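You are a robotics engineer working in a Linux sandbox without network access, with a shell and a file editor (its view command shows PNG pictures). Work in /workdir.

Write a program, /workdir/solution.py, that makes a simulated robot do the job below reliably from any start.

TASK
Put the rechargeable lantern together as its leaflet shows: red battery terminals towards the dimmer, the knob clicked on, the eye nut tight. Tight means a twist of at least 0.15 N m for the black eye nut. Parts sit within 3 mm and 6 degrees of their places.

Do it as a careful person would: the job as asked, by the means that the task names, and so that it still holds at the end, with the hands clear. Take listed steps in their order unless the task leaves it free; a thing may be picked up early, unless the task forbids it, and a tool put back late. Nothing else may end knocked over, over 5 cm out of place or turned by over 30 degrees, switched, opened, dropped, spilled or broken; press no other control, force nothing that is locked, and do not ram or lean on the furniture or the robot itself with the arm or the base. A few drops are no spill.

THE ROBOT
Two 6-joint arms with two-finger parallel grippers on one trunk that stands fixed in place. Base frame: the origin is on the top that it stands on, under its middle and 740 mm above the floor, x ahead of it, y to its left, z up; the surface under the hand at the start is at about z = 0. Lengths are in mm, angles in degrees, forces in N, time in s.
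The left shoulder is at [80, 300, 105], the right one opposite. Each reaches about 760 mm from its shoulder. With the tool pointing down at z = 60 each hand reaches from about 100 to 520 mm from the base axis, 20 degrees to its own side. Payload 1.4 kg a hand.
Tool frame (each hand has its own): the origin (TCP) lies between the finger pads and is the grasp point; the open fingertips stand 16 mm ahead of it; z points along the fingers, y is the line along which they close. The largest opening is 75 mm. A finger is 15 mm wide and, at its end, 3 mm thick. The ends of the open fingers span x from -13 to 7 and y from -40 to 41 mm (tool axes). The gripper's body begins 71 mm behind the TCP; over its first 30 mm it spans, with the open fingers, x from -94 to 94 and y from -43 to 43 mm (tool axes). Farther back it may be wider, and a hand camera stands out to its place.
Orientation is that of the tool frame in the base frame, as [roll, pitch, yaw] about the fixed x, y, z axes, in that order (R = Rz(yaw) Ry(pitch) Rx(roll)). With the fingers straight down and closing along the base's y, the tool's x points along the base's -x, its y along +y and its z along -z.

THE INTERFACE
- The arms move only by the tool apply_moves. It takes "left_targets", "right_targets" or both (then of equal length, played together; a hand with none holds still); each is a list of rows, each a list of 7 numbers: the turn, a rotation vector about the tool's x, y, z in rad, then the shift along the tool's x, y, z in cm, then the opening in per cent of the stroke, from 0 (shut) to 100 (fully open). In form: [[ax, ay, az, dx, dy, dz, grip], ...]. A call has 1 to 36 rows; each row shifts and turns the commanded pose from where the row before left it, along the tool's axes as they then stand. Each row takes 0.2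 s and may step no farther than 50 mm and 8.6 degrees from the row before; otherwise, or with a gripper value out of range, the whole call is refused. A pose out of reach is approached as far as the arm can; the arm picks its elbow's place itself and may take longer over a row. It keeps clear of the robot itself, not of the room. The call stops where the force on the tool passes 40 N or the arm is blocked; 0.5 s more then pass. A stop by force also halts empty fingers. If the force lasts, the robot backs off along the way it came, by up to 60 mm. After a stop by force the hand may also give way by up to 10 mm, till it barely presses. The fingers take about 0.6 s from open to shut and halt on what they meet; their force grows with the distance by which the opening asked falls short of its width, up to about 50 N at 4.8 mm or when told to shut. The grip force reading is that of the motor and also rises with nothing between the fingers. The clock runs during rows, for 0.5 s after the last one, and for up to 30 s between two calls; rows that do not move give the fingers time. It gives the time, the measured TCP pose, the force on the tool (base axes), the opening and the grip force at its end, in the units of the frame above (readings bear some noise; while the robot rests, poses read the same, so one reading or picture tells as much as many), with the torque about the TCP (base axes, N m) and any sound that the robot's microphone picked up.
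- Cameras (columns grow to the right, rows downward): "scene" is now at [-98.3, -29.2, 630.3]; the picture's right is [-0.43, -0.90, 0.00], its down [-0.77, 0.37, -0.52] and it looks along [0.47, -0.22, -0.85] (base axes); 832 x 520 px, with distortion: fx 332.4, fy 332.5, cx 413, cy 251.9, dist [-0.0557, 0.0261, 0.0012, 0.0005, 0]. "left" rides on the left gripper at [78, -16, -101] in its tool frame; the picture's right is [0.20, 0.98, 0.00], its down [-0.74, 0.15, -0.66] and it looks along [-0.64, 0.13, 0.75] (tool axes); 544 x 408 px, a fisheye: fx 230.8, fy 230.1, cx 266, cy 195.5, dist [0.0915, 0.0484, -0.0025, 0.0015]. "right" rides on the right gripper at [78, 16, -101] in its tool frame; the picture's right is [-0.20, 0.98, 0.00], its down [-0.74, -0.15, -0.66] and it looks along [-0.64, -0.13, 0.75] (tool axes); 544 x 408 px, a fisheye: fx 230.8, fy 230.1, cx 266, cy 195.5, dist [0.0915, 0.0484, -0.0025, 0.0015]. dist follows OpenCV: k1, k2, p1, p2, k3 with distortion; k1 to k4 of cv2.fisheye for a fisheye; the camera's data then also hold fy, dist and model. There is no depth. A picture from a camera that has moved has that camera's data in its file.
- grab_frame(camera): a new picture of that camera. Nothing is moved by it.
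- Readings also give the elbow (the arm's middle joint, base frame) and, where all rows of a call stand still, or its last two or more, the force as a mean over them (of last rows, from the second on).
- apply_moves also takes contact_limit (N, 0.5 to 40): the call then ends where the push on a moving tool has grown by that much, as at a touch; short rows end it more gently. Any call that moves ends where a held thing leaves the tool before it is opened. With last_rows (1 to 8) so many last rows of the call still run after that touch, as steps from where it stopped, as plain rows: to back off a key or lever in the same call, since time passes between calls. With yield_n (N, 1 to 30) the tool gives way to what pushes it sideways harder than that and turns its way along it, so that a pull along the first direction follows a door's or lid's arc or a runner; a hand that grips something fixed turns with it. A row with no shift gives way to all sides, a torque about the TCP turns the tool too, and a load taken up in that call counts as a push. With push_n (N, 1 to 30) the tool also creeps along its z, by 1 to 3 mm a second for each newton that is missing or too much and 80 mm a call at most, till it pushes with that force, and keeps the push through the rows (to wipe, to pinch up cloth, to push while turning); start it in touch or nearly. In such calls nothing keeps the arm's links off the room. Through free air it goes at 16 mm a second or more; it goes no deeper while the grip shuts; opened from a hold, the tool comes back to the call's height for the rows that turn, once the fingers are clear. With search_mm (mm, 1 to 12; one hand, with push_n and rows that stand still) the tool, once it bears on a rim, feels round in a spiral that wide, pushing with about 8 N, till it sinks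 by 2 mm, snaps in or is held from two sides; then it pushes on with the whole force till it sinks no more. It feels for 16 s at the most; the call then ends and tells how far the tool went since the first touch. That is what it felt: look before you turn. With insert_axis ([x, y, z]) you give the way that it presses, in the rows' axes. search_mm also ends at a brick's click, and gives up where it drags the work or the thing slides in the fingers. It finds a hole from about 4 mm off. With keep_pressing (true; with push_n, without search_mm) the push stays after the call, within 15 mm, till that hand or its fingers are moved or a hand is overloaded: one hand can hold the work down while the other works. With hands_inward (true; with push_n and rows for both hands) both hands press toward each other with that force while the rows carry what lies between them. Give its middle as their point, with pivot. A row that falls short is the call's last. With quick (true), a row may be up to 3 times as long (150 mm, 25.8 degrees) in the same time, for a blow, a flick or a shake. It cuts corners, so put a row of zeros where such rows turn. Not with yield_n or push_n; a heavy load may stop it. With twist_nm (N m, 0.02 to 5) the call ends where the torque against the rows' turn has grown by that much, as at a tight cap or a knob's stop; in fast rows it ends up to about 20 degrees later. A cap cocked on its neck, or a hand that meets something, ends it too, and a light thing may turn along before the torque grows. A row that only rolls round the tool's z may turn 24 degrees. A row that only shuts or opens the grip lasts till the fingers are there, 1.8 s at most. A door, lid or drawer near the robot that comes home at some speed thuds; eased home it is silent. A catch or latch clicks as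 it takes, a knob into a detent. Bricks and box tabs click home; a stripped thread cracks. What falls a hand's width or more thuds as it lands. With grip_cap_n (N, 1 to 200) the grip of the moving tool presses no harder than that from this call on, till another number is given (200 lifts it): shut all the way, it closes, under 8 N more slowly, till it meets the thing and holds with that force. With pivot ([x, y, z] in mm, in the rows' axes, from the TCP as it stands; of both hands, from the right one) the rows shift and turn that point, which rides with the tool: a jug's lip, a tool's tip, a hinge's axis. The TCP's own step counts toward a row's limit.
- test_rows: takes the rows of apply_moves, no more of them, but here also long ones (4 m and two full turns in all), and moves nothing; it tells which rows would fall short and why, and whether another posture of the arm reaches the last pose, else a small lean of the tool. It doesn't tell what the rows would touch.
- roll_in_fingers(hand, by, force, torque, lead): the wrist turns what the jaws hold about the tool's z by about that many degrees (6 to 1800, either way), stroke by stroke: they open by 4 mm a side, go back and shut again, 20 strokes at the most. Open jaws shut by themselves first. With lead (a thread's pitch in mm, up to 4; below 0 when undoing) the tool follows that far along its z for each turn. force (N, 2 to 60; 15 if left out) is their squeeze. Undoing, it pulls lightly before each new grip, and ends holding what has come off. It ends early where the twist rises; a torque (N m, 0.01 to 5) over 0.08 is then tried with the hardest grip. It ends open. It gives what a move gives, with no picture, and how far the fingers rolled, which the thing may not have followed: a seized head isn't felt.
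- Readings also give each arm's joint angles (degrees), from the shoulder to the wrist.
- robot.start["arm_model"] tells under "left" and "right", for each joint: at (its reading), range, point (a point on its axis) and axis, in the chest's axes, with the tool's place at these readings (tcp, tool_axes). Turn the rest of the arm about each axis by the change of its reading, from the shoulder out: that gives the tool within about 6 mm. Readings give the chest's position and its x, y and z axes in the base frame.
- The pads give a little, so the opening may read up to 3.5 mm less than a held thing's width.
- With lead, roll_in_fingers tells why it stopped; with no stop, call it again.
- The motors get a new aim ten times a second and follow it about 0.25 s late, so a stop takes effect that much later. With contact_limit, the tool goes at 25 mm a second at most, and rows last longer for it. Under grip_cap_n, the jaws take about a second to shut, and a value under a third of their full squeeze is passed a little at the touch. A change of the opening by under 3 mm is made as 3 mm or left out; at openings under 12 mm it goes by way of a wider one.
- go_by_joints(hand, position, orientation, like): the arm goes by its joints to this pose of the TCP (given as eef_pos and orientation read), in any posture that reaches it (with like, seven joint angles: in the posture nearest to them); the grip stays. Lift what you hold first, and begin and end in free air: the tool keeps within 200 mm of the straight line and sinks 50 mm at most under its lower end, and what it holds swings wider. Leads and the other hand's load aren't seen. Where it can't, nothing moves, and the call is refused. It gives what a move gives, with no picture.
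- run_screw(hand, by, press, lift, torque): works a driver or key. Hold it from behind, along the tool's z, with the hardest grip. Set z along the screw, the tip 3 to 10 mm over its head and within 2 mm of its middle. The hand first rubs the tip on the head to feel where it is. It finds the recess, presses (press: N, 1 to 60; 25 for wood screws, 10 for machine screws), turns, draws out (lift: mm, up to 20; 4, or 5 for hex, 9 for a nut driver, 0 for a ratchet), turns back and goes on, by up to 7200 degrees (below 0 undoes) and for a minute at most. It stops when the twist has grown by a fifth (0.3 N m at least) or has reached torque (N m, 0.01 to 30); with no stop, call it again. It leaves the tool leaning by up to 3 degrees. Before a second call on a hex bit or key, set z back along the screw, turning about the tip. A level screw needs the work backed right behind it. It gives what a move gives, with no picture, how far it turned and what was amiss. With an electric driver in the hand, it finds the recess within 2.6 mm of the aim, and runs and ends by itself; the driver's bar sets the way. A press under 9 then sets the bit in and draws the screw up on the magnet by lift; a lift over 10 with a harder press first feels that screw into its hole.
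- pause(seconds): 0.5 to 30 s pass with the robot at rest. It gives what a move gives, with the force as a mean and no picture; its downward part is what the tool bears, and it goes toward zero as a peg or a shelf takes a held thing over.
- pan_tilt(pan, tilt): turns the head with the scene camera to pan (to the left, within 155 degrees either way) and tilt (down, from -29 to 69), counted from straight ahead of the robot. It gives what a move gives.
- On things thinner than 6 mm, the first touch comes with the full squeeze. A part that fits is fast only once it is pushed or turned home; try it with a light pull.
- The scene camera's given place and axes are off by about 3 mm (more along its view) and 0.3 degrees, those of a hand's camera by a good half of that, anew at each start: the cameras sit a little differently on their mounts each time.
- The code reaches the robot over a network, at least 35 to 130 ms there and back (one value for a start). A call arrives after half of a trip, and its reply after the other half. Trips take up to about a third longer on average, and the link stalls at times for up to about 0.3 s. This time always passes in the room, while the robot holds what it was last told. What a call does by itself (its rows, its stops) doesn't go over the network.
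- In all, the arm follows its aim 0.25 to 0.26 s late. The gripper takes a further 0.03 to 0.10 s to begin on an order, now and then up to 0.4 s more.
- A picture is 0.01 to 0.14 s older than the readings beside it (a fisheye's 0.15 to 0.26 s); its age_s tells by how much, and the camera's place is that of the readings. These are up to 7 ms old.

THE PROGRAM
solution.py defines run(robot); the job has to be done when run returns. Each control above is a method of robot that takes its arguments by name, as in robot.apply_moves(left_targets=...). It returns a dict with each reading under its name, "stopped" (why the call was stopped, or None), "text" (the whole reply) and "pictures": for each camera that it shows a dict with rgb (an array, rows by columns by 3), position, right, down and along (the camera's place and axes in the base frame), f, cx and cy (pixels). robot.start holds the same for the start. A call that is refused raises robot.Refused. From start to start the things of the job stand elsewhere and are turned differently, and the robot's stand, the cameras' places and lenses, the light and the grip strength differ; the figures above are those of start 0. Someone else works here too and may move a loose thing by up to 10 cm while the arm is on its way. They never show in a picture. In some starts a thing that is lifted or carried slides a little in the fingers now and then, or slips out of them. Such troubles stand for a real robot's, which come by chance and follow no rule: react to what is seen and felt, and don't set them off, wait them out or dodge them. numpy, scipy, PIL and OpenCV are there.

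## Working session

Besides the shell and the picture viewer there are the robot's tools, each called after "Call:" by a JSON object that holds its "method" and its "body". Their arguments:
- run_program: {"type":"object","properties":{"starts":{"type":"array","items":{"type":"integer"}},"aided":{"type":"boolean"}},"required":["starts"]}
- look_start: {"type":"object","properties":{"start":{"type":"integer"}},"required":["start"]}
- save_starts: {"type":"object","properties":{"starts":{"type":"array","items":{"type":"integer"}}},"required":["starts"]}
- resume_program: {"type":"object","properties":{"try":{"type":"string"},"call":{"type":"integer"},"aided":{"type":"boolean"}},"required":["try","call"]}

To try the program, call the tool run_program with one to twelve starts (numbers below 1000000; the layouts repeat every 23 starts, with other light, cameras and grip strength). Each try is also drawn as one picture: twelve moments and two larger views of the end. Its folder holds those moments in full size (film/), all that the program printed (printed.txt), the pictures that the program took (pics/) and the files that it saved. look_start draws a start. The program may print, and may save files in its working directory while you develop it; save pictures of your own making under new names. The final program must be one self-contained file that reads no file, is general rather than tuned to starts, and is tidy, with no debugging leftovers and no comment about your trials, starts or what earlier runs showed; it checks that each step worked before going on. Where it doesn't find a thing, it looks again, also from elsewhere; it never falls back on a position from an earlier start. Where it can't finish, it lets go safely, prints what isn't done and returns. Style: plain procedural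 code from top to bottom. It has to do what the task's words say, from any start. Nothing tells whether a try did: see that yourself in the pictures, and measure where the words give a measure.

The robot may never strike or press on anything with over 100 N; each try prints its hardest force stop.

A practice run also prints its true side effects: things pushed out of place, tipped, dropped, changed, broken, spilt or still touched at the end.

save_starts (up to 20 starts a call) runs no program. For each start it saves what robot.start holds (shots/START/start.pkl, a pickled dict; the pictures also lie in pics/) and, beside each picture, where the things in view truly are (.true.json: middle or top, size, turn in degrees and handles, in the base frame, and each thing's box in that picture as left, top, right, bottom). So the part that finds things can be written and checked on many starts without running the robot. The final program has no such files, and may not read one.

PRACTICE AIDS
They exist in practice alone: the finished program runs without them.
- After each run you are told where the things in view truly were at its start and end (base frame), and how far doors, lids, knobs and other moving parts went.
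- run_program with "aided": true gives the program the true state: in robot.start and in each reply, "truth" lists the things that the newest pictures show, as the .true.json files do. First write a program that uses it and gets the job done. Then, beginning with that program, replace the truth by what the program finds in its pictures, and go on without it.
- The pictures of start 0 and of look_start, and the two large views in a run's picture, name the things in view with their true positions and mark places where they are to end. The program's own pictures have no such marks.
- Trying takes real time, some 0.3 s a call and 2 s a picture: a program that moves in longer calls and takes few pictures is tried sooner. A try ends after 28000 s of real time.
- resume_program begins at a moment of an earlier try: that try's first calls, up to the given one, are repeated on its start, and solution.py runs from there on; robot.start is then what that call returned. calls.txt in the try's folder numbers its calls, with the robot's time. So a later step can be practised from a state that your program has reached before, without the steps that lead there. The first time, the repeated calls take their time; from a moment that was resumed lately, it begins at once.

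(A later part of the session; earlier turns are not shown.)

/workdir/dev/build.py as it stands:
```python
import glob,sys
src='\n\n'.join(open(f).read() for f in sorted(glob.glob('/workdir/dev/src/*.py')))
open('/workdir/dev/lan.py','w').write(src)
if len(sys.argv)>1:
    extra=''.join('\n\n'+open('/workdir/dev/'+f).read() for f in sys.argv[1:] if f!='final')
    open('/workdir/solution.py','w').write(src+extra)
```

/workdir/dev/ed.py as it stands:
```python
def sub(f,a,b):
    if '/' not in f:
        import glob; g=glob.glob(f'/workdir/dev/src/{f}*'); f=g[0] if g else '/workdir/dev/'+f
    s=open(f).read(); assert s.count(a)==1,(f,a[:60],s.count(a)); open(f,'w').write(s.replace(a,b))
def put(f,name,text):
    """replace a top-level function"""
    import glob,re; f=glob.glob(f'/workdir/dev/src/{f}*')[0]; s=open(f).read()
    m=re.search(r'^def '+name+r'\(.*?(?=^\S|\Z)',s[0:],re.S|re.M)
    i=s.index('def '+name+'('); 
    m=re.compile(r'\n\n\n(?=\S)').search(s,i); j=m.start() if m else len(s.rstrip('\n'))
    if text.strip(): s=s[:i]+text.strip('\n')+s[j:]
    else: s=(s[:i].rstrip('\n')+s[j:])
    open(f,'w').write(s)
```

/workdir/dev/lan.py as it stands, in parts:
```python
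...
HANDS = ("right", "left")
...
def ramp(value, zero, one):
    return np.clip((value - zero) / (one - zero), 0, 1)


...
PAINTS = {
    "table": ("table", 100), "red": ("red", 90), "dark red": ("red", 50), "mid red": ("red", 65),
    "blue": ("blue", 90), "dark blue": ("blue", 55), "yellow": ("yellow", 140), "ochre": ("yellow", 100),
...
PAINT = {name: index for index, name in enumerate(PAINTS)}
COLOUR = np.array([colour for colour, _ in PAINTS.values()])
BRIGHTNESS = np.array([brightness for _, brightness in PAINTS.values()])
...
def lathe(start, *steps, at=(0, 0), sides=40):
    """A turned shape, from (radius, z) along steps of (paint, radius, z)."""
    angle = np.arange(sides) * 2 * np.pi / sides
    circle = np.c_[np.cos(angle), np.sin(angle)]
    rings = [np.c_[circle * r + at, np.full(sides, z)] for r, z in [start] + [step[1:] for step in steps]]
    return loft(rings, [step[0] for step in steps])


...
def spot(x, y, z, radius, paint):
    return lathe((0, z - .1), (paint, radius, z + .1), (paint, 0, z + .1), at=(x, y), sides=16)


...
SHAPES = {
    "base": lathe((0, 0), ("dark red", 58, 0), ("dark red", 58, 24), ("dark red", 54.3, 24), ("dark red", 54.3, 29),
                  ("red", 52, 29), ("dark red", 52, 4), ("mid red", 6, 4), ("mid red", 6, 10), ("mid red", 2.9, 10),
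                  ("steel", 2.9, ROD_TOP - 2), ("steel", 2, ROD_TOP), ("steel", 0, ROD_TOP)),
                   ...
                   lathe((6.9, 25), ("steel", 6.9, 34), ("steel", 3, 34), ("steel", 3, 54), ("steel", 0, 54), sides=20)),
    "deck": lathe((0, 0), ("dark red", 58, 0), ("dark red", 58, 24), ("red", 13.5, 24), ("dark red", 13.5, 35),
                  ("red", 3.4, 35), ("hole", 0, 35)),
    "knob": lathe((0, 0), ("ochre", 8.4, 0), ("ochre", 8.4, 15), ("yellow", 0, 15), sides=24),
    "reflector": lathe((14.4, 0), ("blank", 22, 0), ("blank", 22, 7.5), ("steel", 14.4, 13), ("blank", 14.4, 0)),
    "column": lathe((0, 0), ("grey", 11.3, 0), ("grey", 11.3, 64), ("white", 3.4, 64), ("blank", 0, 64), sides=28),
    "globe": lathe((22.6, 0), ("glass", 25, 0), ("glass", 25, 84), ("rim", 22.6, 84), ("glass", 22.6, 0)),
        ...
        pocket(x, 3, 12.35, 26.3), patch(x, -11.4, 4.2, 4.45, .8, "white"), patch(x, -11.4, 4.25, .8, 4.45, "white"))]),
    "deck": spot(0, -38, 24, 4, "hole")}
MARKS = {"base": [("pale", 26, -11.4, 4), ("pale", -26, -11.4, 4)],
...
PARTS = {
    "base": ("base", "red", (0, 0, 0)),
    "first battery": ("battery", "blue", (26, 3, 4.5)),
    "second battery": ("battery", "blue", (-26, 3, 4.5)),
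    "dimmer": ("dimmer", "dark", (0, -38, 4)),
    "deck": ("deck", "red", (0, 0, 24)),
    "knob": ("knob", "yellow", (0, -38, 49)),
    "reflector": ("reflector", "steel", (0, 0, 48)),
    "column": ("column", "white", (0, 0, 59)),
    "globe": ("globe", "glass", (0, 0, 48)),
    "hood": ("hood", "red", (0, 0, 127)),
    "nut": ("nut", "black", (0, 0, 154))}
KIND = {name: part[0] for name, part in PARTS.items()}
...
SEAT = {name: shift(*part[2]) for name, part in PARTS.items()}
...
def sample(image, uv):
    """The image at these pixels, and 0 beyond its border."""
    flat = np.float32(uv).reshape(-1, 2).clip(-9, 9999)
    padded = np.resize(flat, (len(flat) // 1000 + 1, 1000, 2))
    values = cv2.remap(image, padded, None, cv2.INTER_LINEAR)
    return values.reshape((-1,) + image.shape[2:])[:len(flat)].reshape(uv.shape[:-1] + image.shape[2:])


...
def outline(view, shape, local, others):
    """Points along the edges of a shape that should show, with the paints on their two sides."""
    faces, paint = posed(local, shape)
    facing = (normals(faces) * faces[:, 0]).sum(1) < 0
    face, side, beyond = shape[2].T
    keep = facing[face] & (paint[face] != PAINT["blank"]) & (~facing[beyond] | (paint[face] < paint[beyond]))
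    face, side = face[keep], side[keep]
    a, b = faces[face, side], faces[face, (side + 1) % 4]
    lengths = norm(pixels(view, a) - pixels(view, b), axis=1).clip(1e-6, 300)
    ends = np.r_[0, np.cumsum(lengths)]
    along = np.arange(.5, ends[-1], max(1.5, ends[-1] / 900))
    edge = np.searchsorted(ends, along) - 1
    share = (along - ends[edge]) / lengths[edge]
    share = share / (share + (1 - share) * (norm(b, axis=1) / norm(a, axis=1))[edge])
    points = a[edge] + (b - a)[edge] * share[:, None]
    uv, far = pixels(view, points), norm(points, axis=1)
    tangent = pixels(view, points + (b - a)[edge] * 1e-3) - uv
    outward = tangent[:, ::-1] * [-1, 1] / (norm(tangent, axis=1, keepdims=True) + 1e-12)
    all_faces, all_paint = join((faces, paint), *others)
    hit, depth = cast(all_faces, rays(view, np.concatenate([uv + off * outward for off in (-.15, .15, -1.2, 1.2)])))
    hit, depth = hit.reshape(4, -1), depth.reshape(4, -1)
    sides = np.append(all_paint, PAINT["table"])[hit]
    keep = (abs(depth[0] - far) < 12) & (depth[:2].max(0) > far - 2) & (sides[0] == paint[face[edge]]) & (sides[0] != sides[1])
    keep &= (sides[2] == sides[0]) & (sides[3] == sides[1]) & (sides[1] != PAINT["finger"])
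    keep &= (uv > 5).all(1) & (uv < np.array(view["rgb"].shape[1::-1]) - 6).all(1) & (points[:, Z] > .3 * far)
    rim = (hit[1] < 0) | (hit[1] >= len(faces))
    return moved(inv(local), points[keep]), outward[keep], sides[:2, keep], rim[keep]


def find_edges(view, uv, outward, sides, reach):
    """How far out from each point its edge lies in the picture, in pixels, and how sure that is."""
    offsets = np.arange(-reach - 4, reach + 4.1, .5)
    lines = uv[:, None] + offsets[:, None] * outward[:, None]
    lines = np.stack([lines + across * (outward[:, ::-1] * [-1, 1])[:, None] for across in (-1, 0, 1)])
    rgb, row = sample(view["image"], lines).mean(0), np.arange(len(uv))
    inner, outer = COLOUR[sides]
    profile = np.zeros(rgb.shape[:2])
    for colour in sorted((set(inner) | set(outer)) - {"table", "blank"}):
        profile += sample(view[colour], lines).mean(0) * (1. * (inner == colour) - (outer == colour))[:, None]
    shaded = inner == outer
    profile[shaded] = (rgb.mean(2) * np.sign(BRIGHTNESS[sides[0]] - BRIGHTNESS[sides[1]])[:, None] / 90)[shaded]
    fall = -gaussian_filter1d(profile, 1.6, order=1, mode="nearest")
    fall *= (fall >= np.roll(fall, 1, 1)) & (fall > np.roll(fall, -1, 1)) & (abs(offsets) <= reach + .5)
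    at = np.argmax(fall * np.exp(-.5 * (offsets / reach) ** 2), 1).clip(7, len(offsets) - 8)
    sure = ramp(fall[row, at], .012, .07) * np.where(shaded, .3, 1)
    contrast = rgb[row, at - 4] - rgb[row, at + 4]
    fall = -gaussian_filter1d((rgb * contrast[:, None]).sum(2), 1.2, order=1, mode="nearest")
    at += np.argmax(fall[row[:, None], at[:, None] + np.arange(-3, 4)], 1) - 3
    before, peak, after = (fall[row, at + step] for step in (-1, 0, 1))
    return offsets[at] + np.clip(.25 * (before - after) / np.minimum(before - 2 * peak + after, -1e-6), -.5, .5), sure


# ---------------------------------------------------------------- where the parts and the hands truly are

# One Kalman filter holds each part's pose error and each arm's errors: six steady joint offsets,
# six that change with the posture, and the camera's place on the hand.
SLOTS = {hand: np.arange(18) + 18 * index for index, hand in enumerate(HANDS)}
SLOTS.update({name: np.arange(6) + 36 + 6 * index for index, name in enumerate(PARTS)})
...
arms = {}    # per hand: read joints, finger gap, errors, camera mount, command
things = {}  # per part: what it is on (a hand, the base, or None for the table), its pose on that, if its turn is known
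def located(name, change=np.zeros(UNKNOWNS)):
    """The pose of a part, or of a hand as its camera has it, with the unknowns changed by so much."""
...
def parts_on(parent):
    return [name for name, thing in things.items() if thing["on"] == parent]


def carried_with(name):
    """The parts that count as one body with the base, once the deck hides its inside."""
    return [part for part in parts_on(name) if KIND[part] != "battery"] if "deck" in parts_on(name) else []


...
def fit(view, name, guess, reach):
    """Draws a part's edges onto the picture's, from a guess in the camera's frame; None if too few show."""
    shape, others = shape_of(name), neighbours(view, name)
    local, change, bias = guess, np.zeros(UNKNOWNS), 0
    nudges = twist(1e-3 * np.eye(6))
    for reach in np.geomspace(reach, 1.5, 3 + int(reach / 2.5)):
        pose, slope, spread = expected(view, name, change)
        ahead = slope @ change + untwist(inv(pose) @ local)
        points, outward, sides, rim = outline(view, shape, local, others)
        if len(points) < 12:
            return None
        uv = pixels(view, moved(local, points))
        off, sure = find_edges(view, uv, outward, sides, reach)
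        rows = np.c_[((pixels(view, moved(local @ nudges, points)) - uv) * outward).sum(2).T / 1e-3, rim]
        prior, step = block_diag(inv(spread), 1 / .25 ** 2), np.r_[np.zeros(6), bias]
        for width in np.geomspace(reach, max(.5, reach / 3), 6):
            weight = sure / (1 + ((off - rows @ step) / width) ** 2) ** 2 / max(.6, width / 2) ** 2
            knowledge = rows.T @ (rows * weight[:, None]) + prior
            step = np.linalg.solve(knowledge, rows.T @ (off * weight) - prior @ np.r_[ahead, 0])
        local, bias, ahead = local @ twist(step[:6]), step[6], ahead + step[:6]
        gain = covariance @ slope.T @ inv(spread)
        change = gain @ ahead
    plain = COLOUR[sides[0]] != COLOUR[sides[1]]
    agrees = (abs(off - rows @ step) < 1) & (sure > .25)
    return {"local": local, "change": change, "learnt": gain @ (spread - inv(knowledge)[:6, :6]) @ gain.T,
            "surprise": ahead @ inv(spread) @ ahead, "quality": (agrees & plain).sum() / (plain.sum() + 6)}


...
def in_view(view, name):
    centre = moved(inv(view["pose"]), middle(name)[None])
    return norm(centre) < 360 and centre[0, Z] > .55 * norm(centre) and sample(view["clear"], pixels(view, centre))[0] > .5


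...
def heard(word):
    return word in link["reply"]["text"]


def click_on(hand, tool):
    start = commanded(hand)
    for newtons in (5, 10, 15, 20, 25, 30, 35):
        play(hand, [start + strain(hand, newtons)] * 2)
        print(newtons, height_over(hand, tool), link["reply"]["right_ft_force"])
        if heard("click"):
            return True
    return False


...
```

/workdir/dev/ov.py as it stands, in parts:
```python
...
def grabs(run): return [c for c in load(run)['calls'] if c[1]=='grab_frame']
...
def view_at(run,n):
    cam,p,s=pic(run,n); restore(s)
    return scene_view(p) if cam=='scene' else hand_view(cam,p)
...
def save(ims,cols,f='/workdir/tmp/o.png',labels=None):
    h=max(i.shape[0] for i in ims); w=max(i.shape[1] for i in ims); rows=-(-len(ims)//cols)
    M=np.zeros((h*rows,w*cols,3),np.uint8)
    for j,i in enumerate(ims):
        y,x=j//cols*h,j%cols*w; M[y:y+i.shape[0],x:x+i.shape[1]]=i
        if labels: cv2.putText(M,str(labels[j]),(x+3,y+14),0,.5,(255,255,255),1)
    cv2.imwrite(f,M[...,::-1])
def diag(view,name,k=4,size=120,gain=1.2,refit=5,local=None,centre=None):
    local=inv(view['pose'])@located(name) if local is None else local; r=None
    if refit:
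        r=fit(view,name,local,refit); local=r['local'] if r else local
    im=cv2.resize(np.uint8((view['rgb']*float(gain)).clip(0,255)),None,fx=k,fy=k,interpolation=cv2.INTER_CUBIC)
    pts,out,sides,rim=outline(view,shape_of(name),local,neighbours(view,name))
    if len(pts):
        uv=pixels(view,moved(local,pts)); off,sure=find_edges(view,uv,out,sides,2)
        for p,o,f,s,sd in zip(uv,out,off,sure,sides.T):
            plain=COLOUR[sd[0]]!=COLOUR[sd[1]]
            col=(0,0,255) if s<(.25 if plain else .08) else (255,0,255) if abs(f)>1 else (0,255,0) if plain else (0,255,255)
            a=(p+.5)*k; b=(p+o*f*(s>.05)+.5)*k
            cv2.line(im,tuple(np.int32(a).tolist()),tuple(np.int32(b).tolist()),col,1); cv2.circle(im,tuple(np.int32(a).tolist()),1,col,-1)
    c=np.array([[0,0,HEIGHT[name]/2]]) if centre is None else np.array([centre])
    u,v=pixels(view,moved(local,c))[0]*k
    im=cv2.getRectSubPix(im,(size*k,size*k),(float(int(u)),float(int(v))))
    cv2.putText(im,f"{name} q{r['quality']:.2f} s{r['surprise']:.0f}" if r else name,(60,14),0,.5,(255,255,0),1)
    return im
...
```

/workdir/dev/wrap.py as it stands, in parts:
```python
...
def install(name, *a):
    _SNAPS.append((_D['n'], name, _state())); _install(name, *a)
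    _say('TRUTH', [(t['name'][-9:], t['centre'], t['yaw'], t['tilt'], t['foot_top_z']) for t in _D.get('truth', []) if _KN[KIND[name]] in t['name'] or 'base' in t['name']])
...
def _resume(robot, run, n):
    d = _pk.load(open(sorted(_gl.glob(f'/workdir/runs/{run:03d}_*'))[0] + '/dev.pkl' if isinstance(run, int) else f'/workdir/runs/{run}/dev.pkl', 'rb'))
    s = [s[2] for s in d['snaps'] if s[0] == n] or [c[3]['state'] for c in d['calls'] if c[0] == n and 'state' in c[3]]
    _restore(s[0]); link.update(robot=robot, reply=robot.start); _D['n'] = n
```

View /workdir/tmp/o.png

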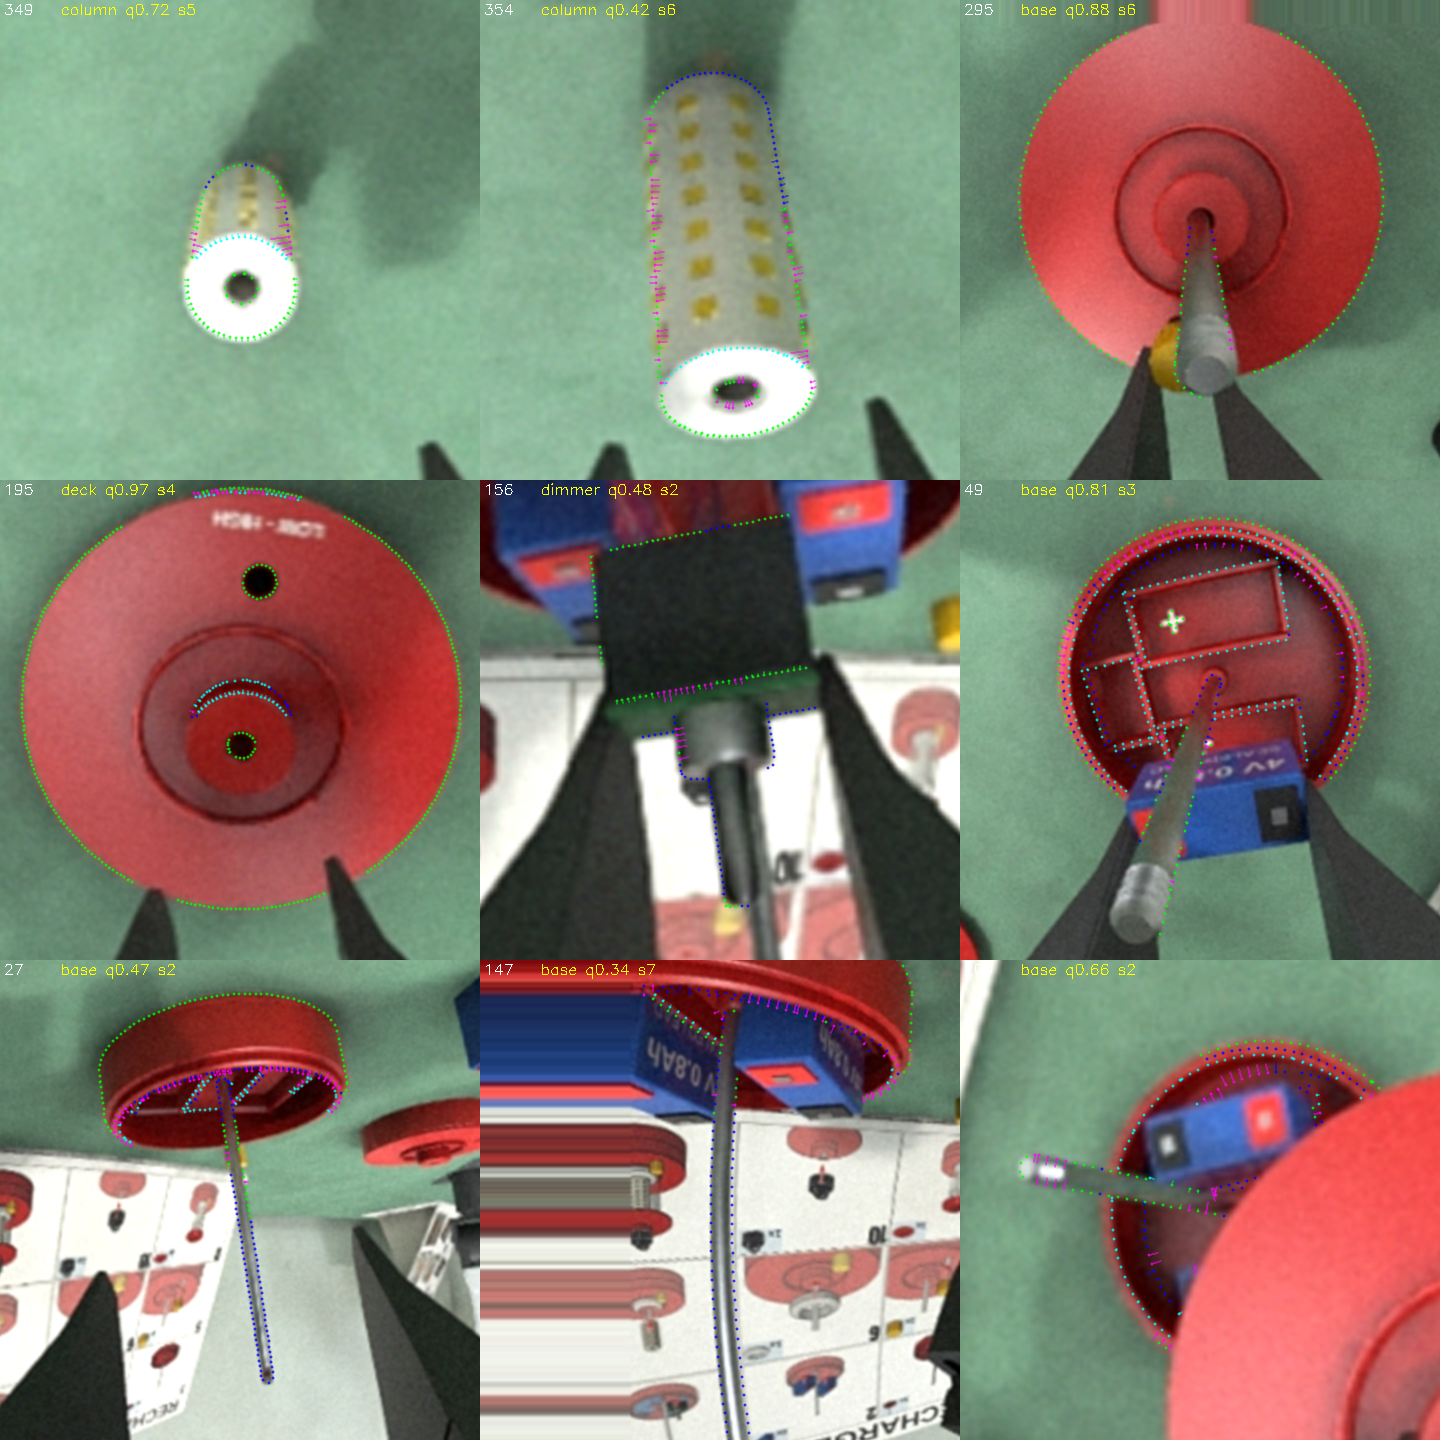

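```bash
cd /workdir/dev; python3 - <<'E'
from ed import *
sub('30','''    keep &= (sides[2] == sides[0]) & (sides[3] == sides[1]) & (sides[1] != PAINT["finger"])
''','''    broad = np.where(COLOUR[sides[0]] == COLOUR[sides[1]], sides[2:] == sides[:2], COLOUR[sides[2:]] == COLOUR[sides[:2]])
    keep &= broad.all(0) & (sides[1] != PAINT["finger"])
''')
put('30','find_edges','''
def find_edges(view, uv, outward, sides, reach):
    """How far out from each point its edge lies in the picture, in pixels, and how sure that is."""
    def falling(profile, width):
        return -gaussian_filter1d(profile, width, axis=1, order=1, mode="nearest")

    offsets = np.arange(-reach - 4, reach + 4.1, .5)
    lines = uv[:, None] + offsets[:, None] * outward[:, None]
    lines = np.stack([lines + across * (outward[:, ::-1] * [-1, 1])[:, None] for across in (-1, 0, 1)])
    rgb, row = sample(view["image"], lines).mean(0), np.arange(len(uv))
    inner, outer = COLOUR[sides]
    profile = np.zeros(rgb.shape[:2])
    for colour in sorted((set(inner) | set(outer)) - {"table", "blank"}):
        profile += sample(view[colour], lines).mean(0) * (1. * (inner == colour) - (outer == colour))[:, None]
    shaded = inner == outer
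    profile[shaded] = (rgb.mean(2) * np.sign(BRIGHTNESS[sides[0]] - BRIGHTNESS[sides[1]])[:, None] / 90)[shaded]
    fall = falling(profile, 1.6)
    # What is shiny, pale or green has no sure colour against its background, so any step in the picture counts.
    vague = np.isin(inner, ("steel", "glass", "white", "green", "hole")) & ~shaded
    fall[vague] = (fall.clip(0) + .45 * norm(falling(rgb, 1.6), axis=2) / (rgb.mean(2) + 30))[vague]
    fall *= (fall >= np.roll(fall, 1, 1)) & (fall > np.roll(fall, -1, 1)) & (abs(offsets) <= reach + .5)
    at = np.argmax(fall * np.exp(-.5 * (offsets / reach) ** 2), 1).clip(7, len(offsets) - 8)
    sure = ramp(fall[row, at], .012, .07) * np.where(shaded, .3, 1)
    fall = falling((rgb * (rgb[row, at - 4] - rgb[row, at + 4])[:, None]).sum(2), 1.2)
    at += np.argmax(fall[row[:, None], at[:, None] + np.arange(-3, 4)], 1) - 3
    before, peak, after = (fall[row, at + step] for step in (-1, 0, 1))
    return offsets[at] + np.clip(.25 * (before - after) / np.minimum(before - 2 * peak + after, -1e-6), -.5, .5), sure
''')
sub('20','''("grey", 11.3, 0), ("grey", 11.3, 64), ("white", 3.4, 64), ("blank", 0, 64)''','''("grey", 11.3, 0), ("grey", 11.8, 6), ("grey", 11.8, 58), ("grey", 11.3, 64),
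                    ("white", 3.6, 64), ("blank", 0, 64)''')
sub('20','''("dark red", 58, 24), ("dark red", 54.3, 24), ("dark red", 54.3, 29),
                  ("red", 52, 29), ("dark red", 52, 4), ("mid red", 6, 4),''','''("dark red", 58, 23.5), ("dark red", 54.3, 23.5), ("dark red", 54.3, 28.5),
                  ("dark red", 52, 28.5), ("dark red", 52, 4), ("dark red", 6, 4),''')
sub('20','("mid red", 6, 10), ("mid red", 2.9, 10)','("dark red", 6, 10), ("dark red", 2.9, 10)')
sub('20',' "mid red": ("red", 65),','')
sub('20','"deck": lathe((0, 0), ("dark red", 58, 0), ("dark red", 58, 24), ("red", 13.5, 24)','"deck": lathe((0, 0), ("dark red", 58, 0), ("dark red", 58, 23.3), ("red", 13.5, 23.3)')
sub('20','spot(0, -38, 24, 4, "hole")','spot(0, -38, 23.5, 4, "hole")')
sub('20','("red", 3.4, 35)','("red", 3.8, 35)')
sub('20','(0, -38, 49)','(0, -38, 48)');sub('20','"steel", (0, 0, 48)','"steel", (0, 0, 47)');sub('20','"glass", (0, 0, 48)','"glass", (0, 0, 47)');sub('20','(0, 0, 127)','(0, 0, 126)');sub('20','(0, 0, 154)','(0, 0, 153)')
sub('85','if heard("click"):','if heard("snap"):')
sub('40','''    agrees = (abs(off - rows @ step) < 1) & (sure > .25)''','''    agrees = (abs(off - rows @ step) < 1.2) & (sure > .25)''')
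E
python3 build.py; cat > q1.py <<'E'
from ov import *
import collections
Q=collections.defaultdict(list)
for run in sys.argv[1:]:
  for c in grabs(run):
    if c[2]['camera']=='scene': continue
    v=view_at(run,c[0])
    if not arms[v['camera']]['calibrated']: continue
    for n in things:
        if in_view(v,n) or things[n]['on'] in HANDS:
            if things[n]['on']=='base' and carried_with('base'): continue
            r=fit(v,n,inv(v['pose'])@located(n),6)
            Q[KIND[n],str(things[n]['on'])].append((r['quality'] if r else 0,f'{run}:{c[0]}'))
for k,q in sorted(Q.items()): q.sort(); print(k,len(q),'med %.2f'%np.median([x[0] for x in q]),[f'{a:.2f} {b}' for a,b in q[:4]])
E
time python3 q1.py 12 15 16; python3 - <<'E'
from ov import *
ims=[];lab=[]
for run,n,c,s,k,ce in ((16,354,'column',120,4,None),(15,156,'dimmer',120,4,None),(12,49,'base',240,2,(0,0,70)),(12,27,'base',240,2,(0,0,70)),(15,147,'base',240,2,(0,0,70)),(15,209,'base',120,4,(0,0,70))):
    ims.append(diag(view_at(run,n),c,k,s,centre=ce));lab.append(n)
save(ims,3,labels=lab)
E
```

```text
('base', 'None') 44 med 0.88 ['0.76 12:133', '0.77 15:140', '0.80 12:96', '0.80 12:35']
('battery', 'None') 10 med 0.90 ['0.80 12:48', '0.82 12:86', '0.82 12:49', '0.89 12:35']
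('battery', 'base') 40 med 0.74 ['0.54 15:151', '0.55 15:151', '0.56 15:140', '0.57 15:154']
('battery', 'right') 8 med 0.77 ['0.71 12:57', '0.71 12:49', '0.72 12:48', '0.77 12:92']
('column', 'None') 19 med 0.63 ['0.27 12:79', '0.54 12:86', '0.57 16:366', '0.57 16:371']
('deck', 'None') 26 med 0.93 ['0.84 15:140', '0.86 15:175', '0.87 15:182', '0.87 15:177']
('deck', 'right') 6 med 0.93 ['0.87 15:187', '0.87 15:185', '0.93 15:208', '0.94 15:209']
('dimmer', 'None') 12 med 0.80 ['0.49 12:119', '0.57 12:125', '0.61 12:122', '0.68 15:140']
('dimmer', 'base') 5 med 0.73 ['0.62 15:185', '0.70 15:175', '0.73 15:170', '0.74 15:182']
('dimmer', 'right') 8 med 0.81 ['0.22 12:128', '0.56 12:133', '0.77 15:160', '0.81 12:130']
('hood', 'None') 8 med 0.77 ['0.59 16:325', '0.72 12:57', '0.73 12:133', '0.77 12:74']
('knob', 'None') 25 med 0.85 ['0.63 15:147', '0.66 15:160', '0.78 15:151', '0.82 16:272']
('knob', 'right') 13 med 0.79 ['0.57 16:295', '0.74 15:293', '0.74 15:294', '0.78 15:290']
('nut', 'None') 24 med 0.88 ['0.76 15:170', '0.77 15:156', '0.79 15:157', '0.80 12:76']
('reflector', 'None') 30 med 0.91 ['0.77 16:320', '0.85 12:89', '0.87 15:293', '0.87 16:312']
('reflector', 'right') 4 med 0.86 ['0.84 16:330', '0.85 16:331', '0.87 16:333', '0.90 16:328']
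real	0m14.298s
user	0m25.713s
sys	0m0.186s
```

View /workdir/tmp/o.png

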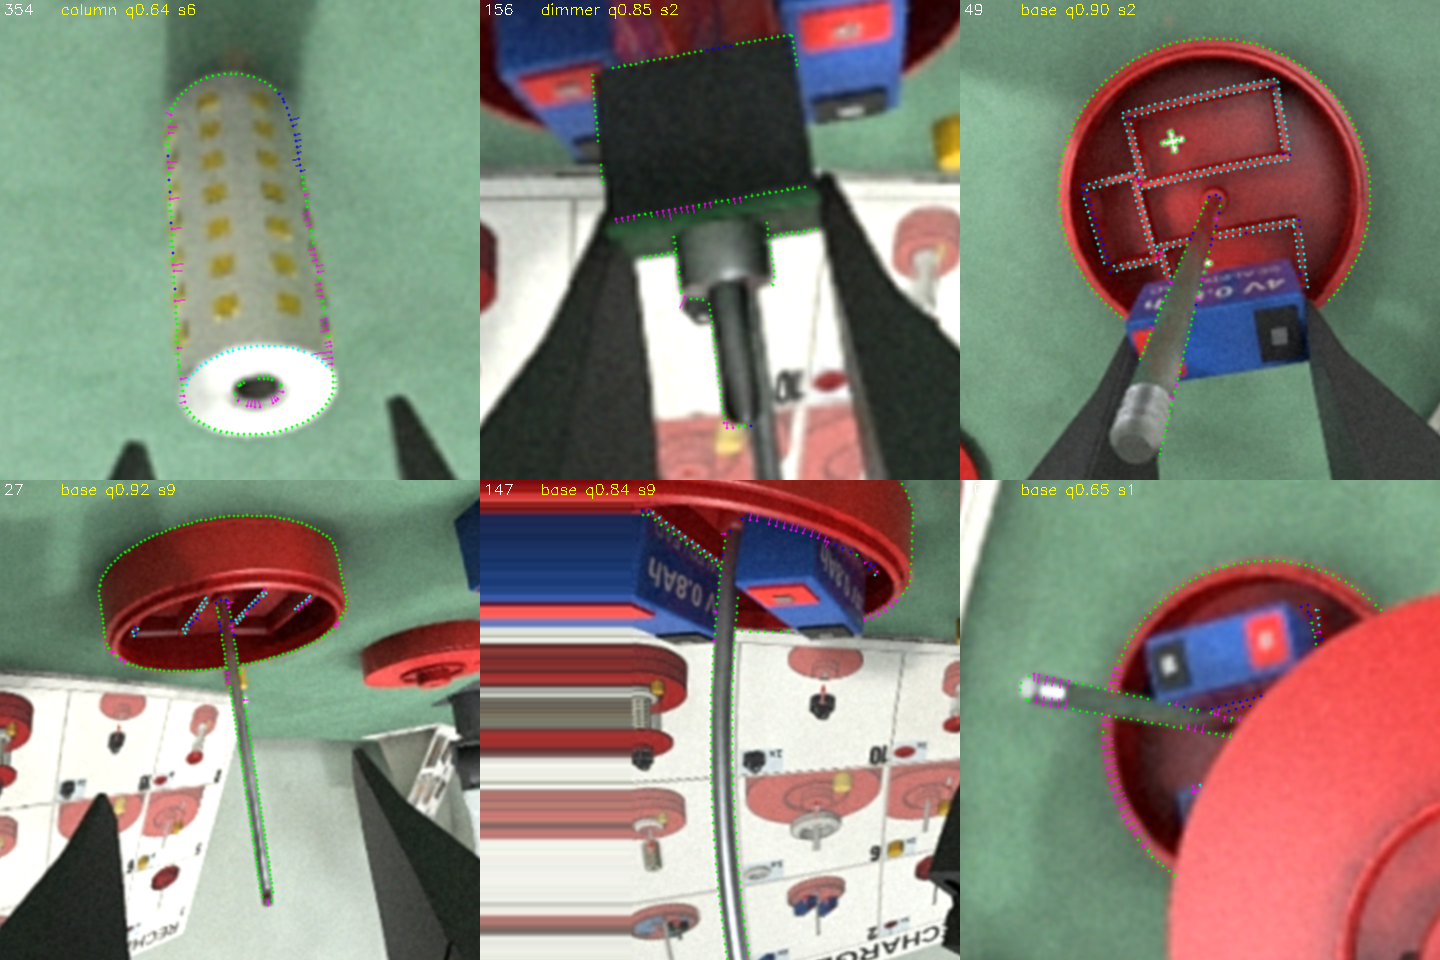

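```bash
cd /workdir/dev; python3 - <<'E'
from ed import *
sub('20','''("grey", 11.8, 6), ("grey", 11.8, 58)''','''("grey", 11.5, 6), ("grey", 11.5, 58)''')
sub('20','''("dark red", 58, 23.5), ("dark red", 54.3, 23.5), ("dark red", 54.3, 28.5),
                  ("dark red", 52, 28.5)''','''("dark red", 58, 23), ("dark red", 54.3, 23), ("dark red", 54.3, 27.5),
                  ("dark red", 52, 27.5)''')
E
cat > exp.py <<'E'
def _main(robot):
    _resume(robot, 16, 349)
    for n in parts_on('base'): things[n]['pose'][2, 3] = SEAT[n][2, 3]
    for name in list(PARTS)[7:]: install(name)
E
python3 build.py wrap.py exp.py
```

```text
(no output)
```

Call:
{"method": "resume_program", "body": {"try": "runs/016_start23", "call": 349, "aided": true}}

```text
start 23: the program ran to its end; ended at 826 s after 232 calls; force stops 0; side effects: wl nut is still touched; picture: runs/017_start23/film.png
truly, at the start (base frame, mm): lantern base middle [373.0, -157.0, 79.0], turned -28.0 degrees; blue battery middle [239.0, -416.0, 17.0], turned 130.0 degrees; blue battery middle [242.0, -190.0, 17.0], turned 73.0 degrees; dimmer switch middle [138.0, -110.0, 27.0], turned -20.0 degrees; lantern deck middle [219.0, 10.0, 18.0], turned -71.0 degrees; reflector ring middle [162.0, -208.0, 7.0], turned 53.0 degrees; lamp column middle [266.0, -491.0, 32.0], turned -122.0 degrees; clear globe middle [618.0, -413.0, 42.0], turned 112.0 degrees; lantern hood middle [370.0, -398.0, 14.0], turned -164.0 degrees; yellow dimmer knob middle [383.0, 6.0, 8.0], turned 29.0 degrees; black eye nut middle [472.0, -308.0, 15.0], turned -68.0 degrees; lantern leaflet middle [571.0, -26.0, 133.0], turned -59.0 degrees
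truly, at the end (base frame, mm): lantern base middle [373.0, -156.0, 79.0], turned -28.0 degrees; lantern deck middle [372.0, -156.0, 42.0], turned -28.0 degrees; reflector ring middle [373.0, -156.0, 54.0], turned 5.0 degrees; lamp column middle [373.0, -157.0, 91.0], turned 50.0 degrees; clear globe middle [373.0, -155.0, 89.0], turned 137.0 degrees; lantern hood middle [373.0, -155.0, 139.0], turned -169.0 degrees; yellow dimmer knob middle [355.0, -190.0, 56.0], turned 7.0 degrees; black eye nut middle [373.0, -156.0, 173.0], turned 50.0 degrees; lantern leaflet middle [571.0, -26.0, 133.0], turned -59.0 degrees; clamp disc middle [-118.0, 642.0, 5.0], turned -59.0 degrees; scrap tray middle [-202.0, 520.0, 12.0], turned -59.0 degrees; burnt transformer middle [-180.0, 732.0, 14.0], turned -39.0 degrees; new transformer middle [-292.0, 660.0, 14.0], turned 11.0 degrees
EXC Trouble('the nut does not go into its seat')
placed 9 cpu 11 real 740
```

```bash
cd /workdir; dev/lg 17 | grep -v "refine(right,.* battery\|glide\|errors\|settle\|examine\|plan_part\|approach" | cut -c1-190| head -84; dev/lg 17 540 560 | grep glide | cut -d' ' -f2,3,5- | head -12
```

```text
[ 349] install(column)
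[ 351] -> (right,(0,7,5),None) tilt -25
[ 351] pick(right,column,(0,7,5))
[ 354] sight(right,column) -> False m0.52 q0.45 s7 <266.9,-494.6,0.0,0>
[ 362] refine(right,column,6) -> True q0.74 s2 <267.9,-493.3,0.0,1>
[ 363] set_gap(right,0){'grip_cap_n': 35} gap 22.6 force 31.6
[ 365] check_hold(right,column) -> True q0.75 s1 d[ 0.21 0.59 -0.12 -0.33 0.1 0.03] held [22.84 -0.1 53.78] mid [ 265.98 -490.82 83.15] yaw 1 tilt 0.7 TRUE [264.0, -489.0, 83.0] -122.0 0
[ 365] seat(right,column)
[ 368] check_hold(right,column) -> True q0.73 s2 d[-0.06 0.13 0.02 -0.35 0.49 0.04] held [22.89 -0.23 53.74] mid [ 369.57 -159.59 197.33] yaw 173 tilt 1.0 TRUE [371.0, -157.0, 198.0] 49.0 1
[ 369] -> 200 
[ 372] refine(right,column) -> True q0.75 s1 d[ 0.04 -0. 0.09 -0.2 0.35 0.01] [23.2 0.73 55.29]
[ 372] refine(right,base) -> True q0.86 s4 <371.5,-157.5,0.1,-27>
[ 376] sink(right,<371.1,-158.0,117.5,-137>,102.5){'slack': 5} -> True h 102.4
[ 376] feel_in(right,column,<371.1,-158.0,117.5,-137>,99.5,False)
[ 380] sink(right,<371.1,-158.0,117.5,-137>,93.5,2.5) -> True h 93.5
[ 380] -> <371.1,-158.0,117.5,-137> 
[ 392] sink(right,<371.1,-158.0,117.5,-137>,-2.5) -> False h 0.3
[ 392] -> (<371.1,-158.0,117.5,-137>,200) 
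[ 392] release(right,column,base,<0.0,0.0,59.0,-160>,104.5)
[ 397] refine(right,column) -> True q0.87 s7 [ 0.46 -0.63 59.14] tilt [-0.23 -0.63]
[ 397] TRUTH [('tern base', [373.0, -157.0, 79.0], -28.0, 0, [0.0, 159.0]), ('mp column', [373.0, -158.0, 91.0], 49.0, 0, [59.0, 123.0])]
[ 397] install(globe)
[ 399] -> (right,(0,4,14),None) tilt -40
[ 399] pick(right,globe,(0,4,14))
[ 410] refine(right,globe,6) -> True q0.61 s2 <620.1,-412.3,-0.0,-1>
[ 411] set_gap(right,0){'grip_cap_n': 35} gap 48.8 force 31.9
[ 413] check_hold(right,globe) -> True q0.64 s3 d[-1.2 0.39 0.04 -0.34 -0.21 -0.22] held [50.89 -0.12 66.49] mid [ 617.47 -410.81 98.76] yaw -1 tilt 0.5 TRUE [616.0, -412.0, 99.0] 112.0 0
[ 413] seat(right,globe)
[ 415] check_hold(right,globe) -> True q0.57 s1 d[-0.22 0.19 0.16 -0.15 -0.09 -0.09] held [51.01 -0.12 66.17] mid [368.29 -58.79 203.03] yaw 23 tilt 0.4 TRUE [371.0, -58.0, 203.0] 137.0 1
[ 417] -> 50 
[ 422] refine(right,globe) -> True q0.53 s1 d[-0.17 0.12 0.06 -0.02 0.1 -0.02] [51.5 0.82 67.51]
[ 422] refine(right,base) -> True q0.92 s3 <370.5,-157.9,0.1,-26>
[ 425] sink(right,<368.2,-157.4,130.6,164>,13){'slack': 5} -> True h 12.7
[ 425] feel_in(right,globe,<368.2,-157.4,130.6,164>,10,False)
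[ 429] sink(right,<368.2,-157.4,130.6,164>,4,2.5) -> True h 3.5
[ 429] -> <368.2,-157.4,130.6,164> 
[ 430] sink(right,<368.2,-157.4,130.6,164>,-2.5) -> True h -0.6
[ 430] -> (<368.2,-157.4,130.6,164>,50) 
[ 430] release(right,globe,base,<0.0,0.0,47.0,50>,116.5)
[ 434] sight(right,base) -> False m0.00 <370.5,-157.9,0.1,-26>
[ 434] sight(right,base){'far': True} -> False m0.31 q0.15 s0 <370.5,-157.9,0.1,-26>
[ 434] -> False 
[ 435] refine(right,globe) -> True q0.85 s1 [ 0.02 0.18 46.65] tilt [-0.11 0.07]
[ 435] TRUTH [('tern base', [373.0, -157.0, 79.0], -28.0, 0, [0.0, 159.0]), ('ear globe', [374.0, -156.0, 89.0], 137.0, 0, [47.0, 131.0])]
[ 435] install(hood)
[ 437] -> (right,(0,8,18),None) tilt -20
[ 437] pick(right,hood,(0,8,18))
[ 447] refine(right,hood,6) -> True q0.71 s2 <370.6,-399.3,0.1,0>
[ 448] set_gap(right,0){'grip_cap_n': 35} gap 26.8 force 30.1
[ 450] check_hold(right,hood) -> True q0.77 s1 d[-0.02 0.09 0.53 -0.13 -0.07 -0.05] held [11.13 0.11 32.86] mid [ 369.06 -398.15 67.61] yaw 0 tilt 0.3 TRUE [368.0, -397.0, 67.0] -164.0 1
[ 450] seat(right,hood)
[ 452] check_hold(right,hood) -> True q0.70 s0 d[ 0.02 -0.08 -0.06 -0.11 -0.03 -0.09] held [11.13 0.04 32.92] mid [ 368.73 -157.03 176.39] yaw -6 tilt 0.0 TRUE [371.0, -157.0, 176.0] -170.0 
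[ 453] -> 20 
[ 455] refine(right,hood) -> True q0.69 s0 d[ 0.05 -0.03 -0.04 -0.04 -0.05 -0.01] [11.5 0.77 34.5 ]
[ 455] refine(right,base) -> True q0.87 s13 <371.0,-157.2,0.1,-26>
[ 457] sink(right,<370.6,-157.6,160.9,174>,34.5){'slack': 5} -> True h 34.0
[ 457] feel_in(right,hood,<370.6,-157.6,160.9,174>,31.5,False)
[ 459] sink(right,<370.6,-157.6,160.9,174>,25.5,2.5) -> False h 31.5
[ 463] sink(right,<370.3,-157.3,160.9,174>,25.5,2.5) -> True h 26.1
[ 463] -> <370.3,-157.3,160.9,174> 
[ 466] sink(right,<370.3,-157.3,160.9,174>,8){'slack': 5} -> True h 8.3
[ 466] feel_in(right,hood,<370.3,-157.3,160.9,174>,5,False)
[ 470] sink(right,<370.3,-157.3,160.9,174>,-1,2.5) -> True h 0.4
[ 470] -> <370.3,-157.3,160.9,174> 
[ 471] sink(right,<370.3,-157.3,160.9,174>,-2.5) -> False h 0.3
[ 471] -> (<370.3,-157.3,160.9,174>,20) 
[ 471] release(right,hood,base,<0.0,0.0,126.0,20>,37.5)
[ 476] refine(right,hood) -> True q0.90 s1 [ -0.01 0.23 125.74] tilt [-0.12 0.07]
[ 476] TRUTH [('tern base', [373.0, -157.0, 79.0], -28.0, 0, [0.0, 159.0]), ('tern hood', [373.0, -156.0, 139.0], -169.0, 0, [125.0, 152.0])]
[ 476] install(nut)
[ 478] -> (right,(0,7,9),None) tilt -25
[ 478] pick(right,nut,(0,7,9))
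[ 491] refine(right,nut,6) -> True q0.93 s2 <471.5,-308.1,-0.1,-0>
[ 492] set_gap(right,0){'grip_cap_n': 35} gap 26.8 force 29.6
[ 494] check_hold(right,nut) -> True q0.88 s3 d[-0.23 0.65 -1.06 0.25 0.13 -0.01] held [ 5.58 -0.22 20.97] mid [ 470.92 -307.89 65.69] yaw -0 tilt 0.4 TRUE [472.0, -308.0, 65.0] -66.0 1
[ 494] seat(right,nut)
[ 496] check_hold(right,nut) -> True q0.88 s1 d[-0.03 -0.16 -0.21 0.13 0.08 -0.04] held [ 5.52 -0.25 21.23] mid [ 369.71 -158.39 182.65] yaw 114 tilt 0.2 TRUE [370.0, -159.0, 184.0] 49.0 0
[ 497] -> 140 
[ 499] refine(right,nut) -> True q0.86 s1 d[-0.04 -0.14 -0.15 0.19 0.09 -0. ] [ 5.84 0.44 22.97]
[ 499] refine(right,base) -> True q0.90 s1 <370.4,-156.5,0.1,-26>
[ 500] sink(right,<366.7,-158.5,174.8,-156>,7.5){'slack': 5} -> True h 6.8
[ 500] feel_in(right,nut,<366.7,-158.5,174.8,-156>,4.5,False)
[ 503] sink(right,<366.7,-158.5,174.8,-156>,-1.5,2.5) -> False h 2.8
[ 581] TROUBLE in feel_in the nut does not go into its seat
541] glide(right,<365.0,-159.4,174.5,-156>,4){'free': err [4.18 1.11 3.04] [ 0.26 -0.97 -0.22]
543] glide(right,<368.6,-159.1,174.5,-156>,4){'free': err [0.79 0.45 3.16] [ 0.32 -0.26 -0.2 ]
545] glide(right,<365.6,-156.8,174.5,-156>,4){'free': err [ 2.92 -0.53 2.93] [ 0.21 -0.87 -0.31]
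547] glide(right,<366.3,-160.6,174.5,-156>,4){'free': err [2.9 1.4 2.94] [ 0.25 -0.86 -0.22]
549] glide(right,<368.4,-157.2,174.5,-156>,4){'free': err [ 0.79 -0.68 3.06] [ 0.22 -0.27 -0.2 ]
551] glide(right,<364.5,-158.3,174.5,-156>,4){'free': err [3.91 0.71 3.14] [ 0.21 -1.07 -0.32]
553] glide(right,<368.2,-160.2,174.5,-156>,4){'free': err [1.29 0.9 3.04] [ 0.13 -0.67 -0.21]
555] glide(right,<366.7,-156.2,174.6,-156>,4){'free': err [ 1.79 -0.97 3.25] [ 0.28 -0.47 -0.3 ]
557] glide(right,<365.1,-160.2,174.6,-156>,4){'free': err [3.49 2.35 3.01] [ 0.13 -1.37 -0.33]
559] glide(right,<369.1,-158.3,174.6,-156>,4){'free': err [ 0.4 -0.35 2.73] [ 0.15 -0.17 -0.11]
```

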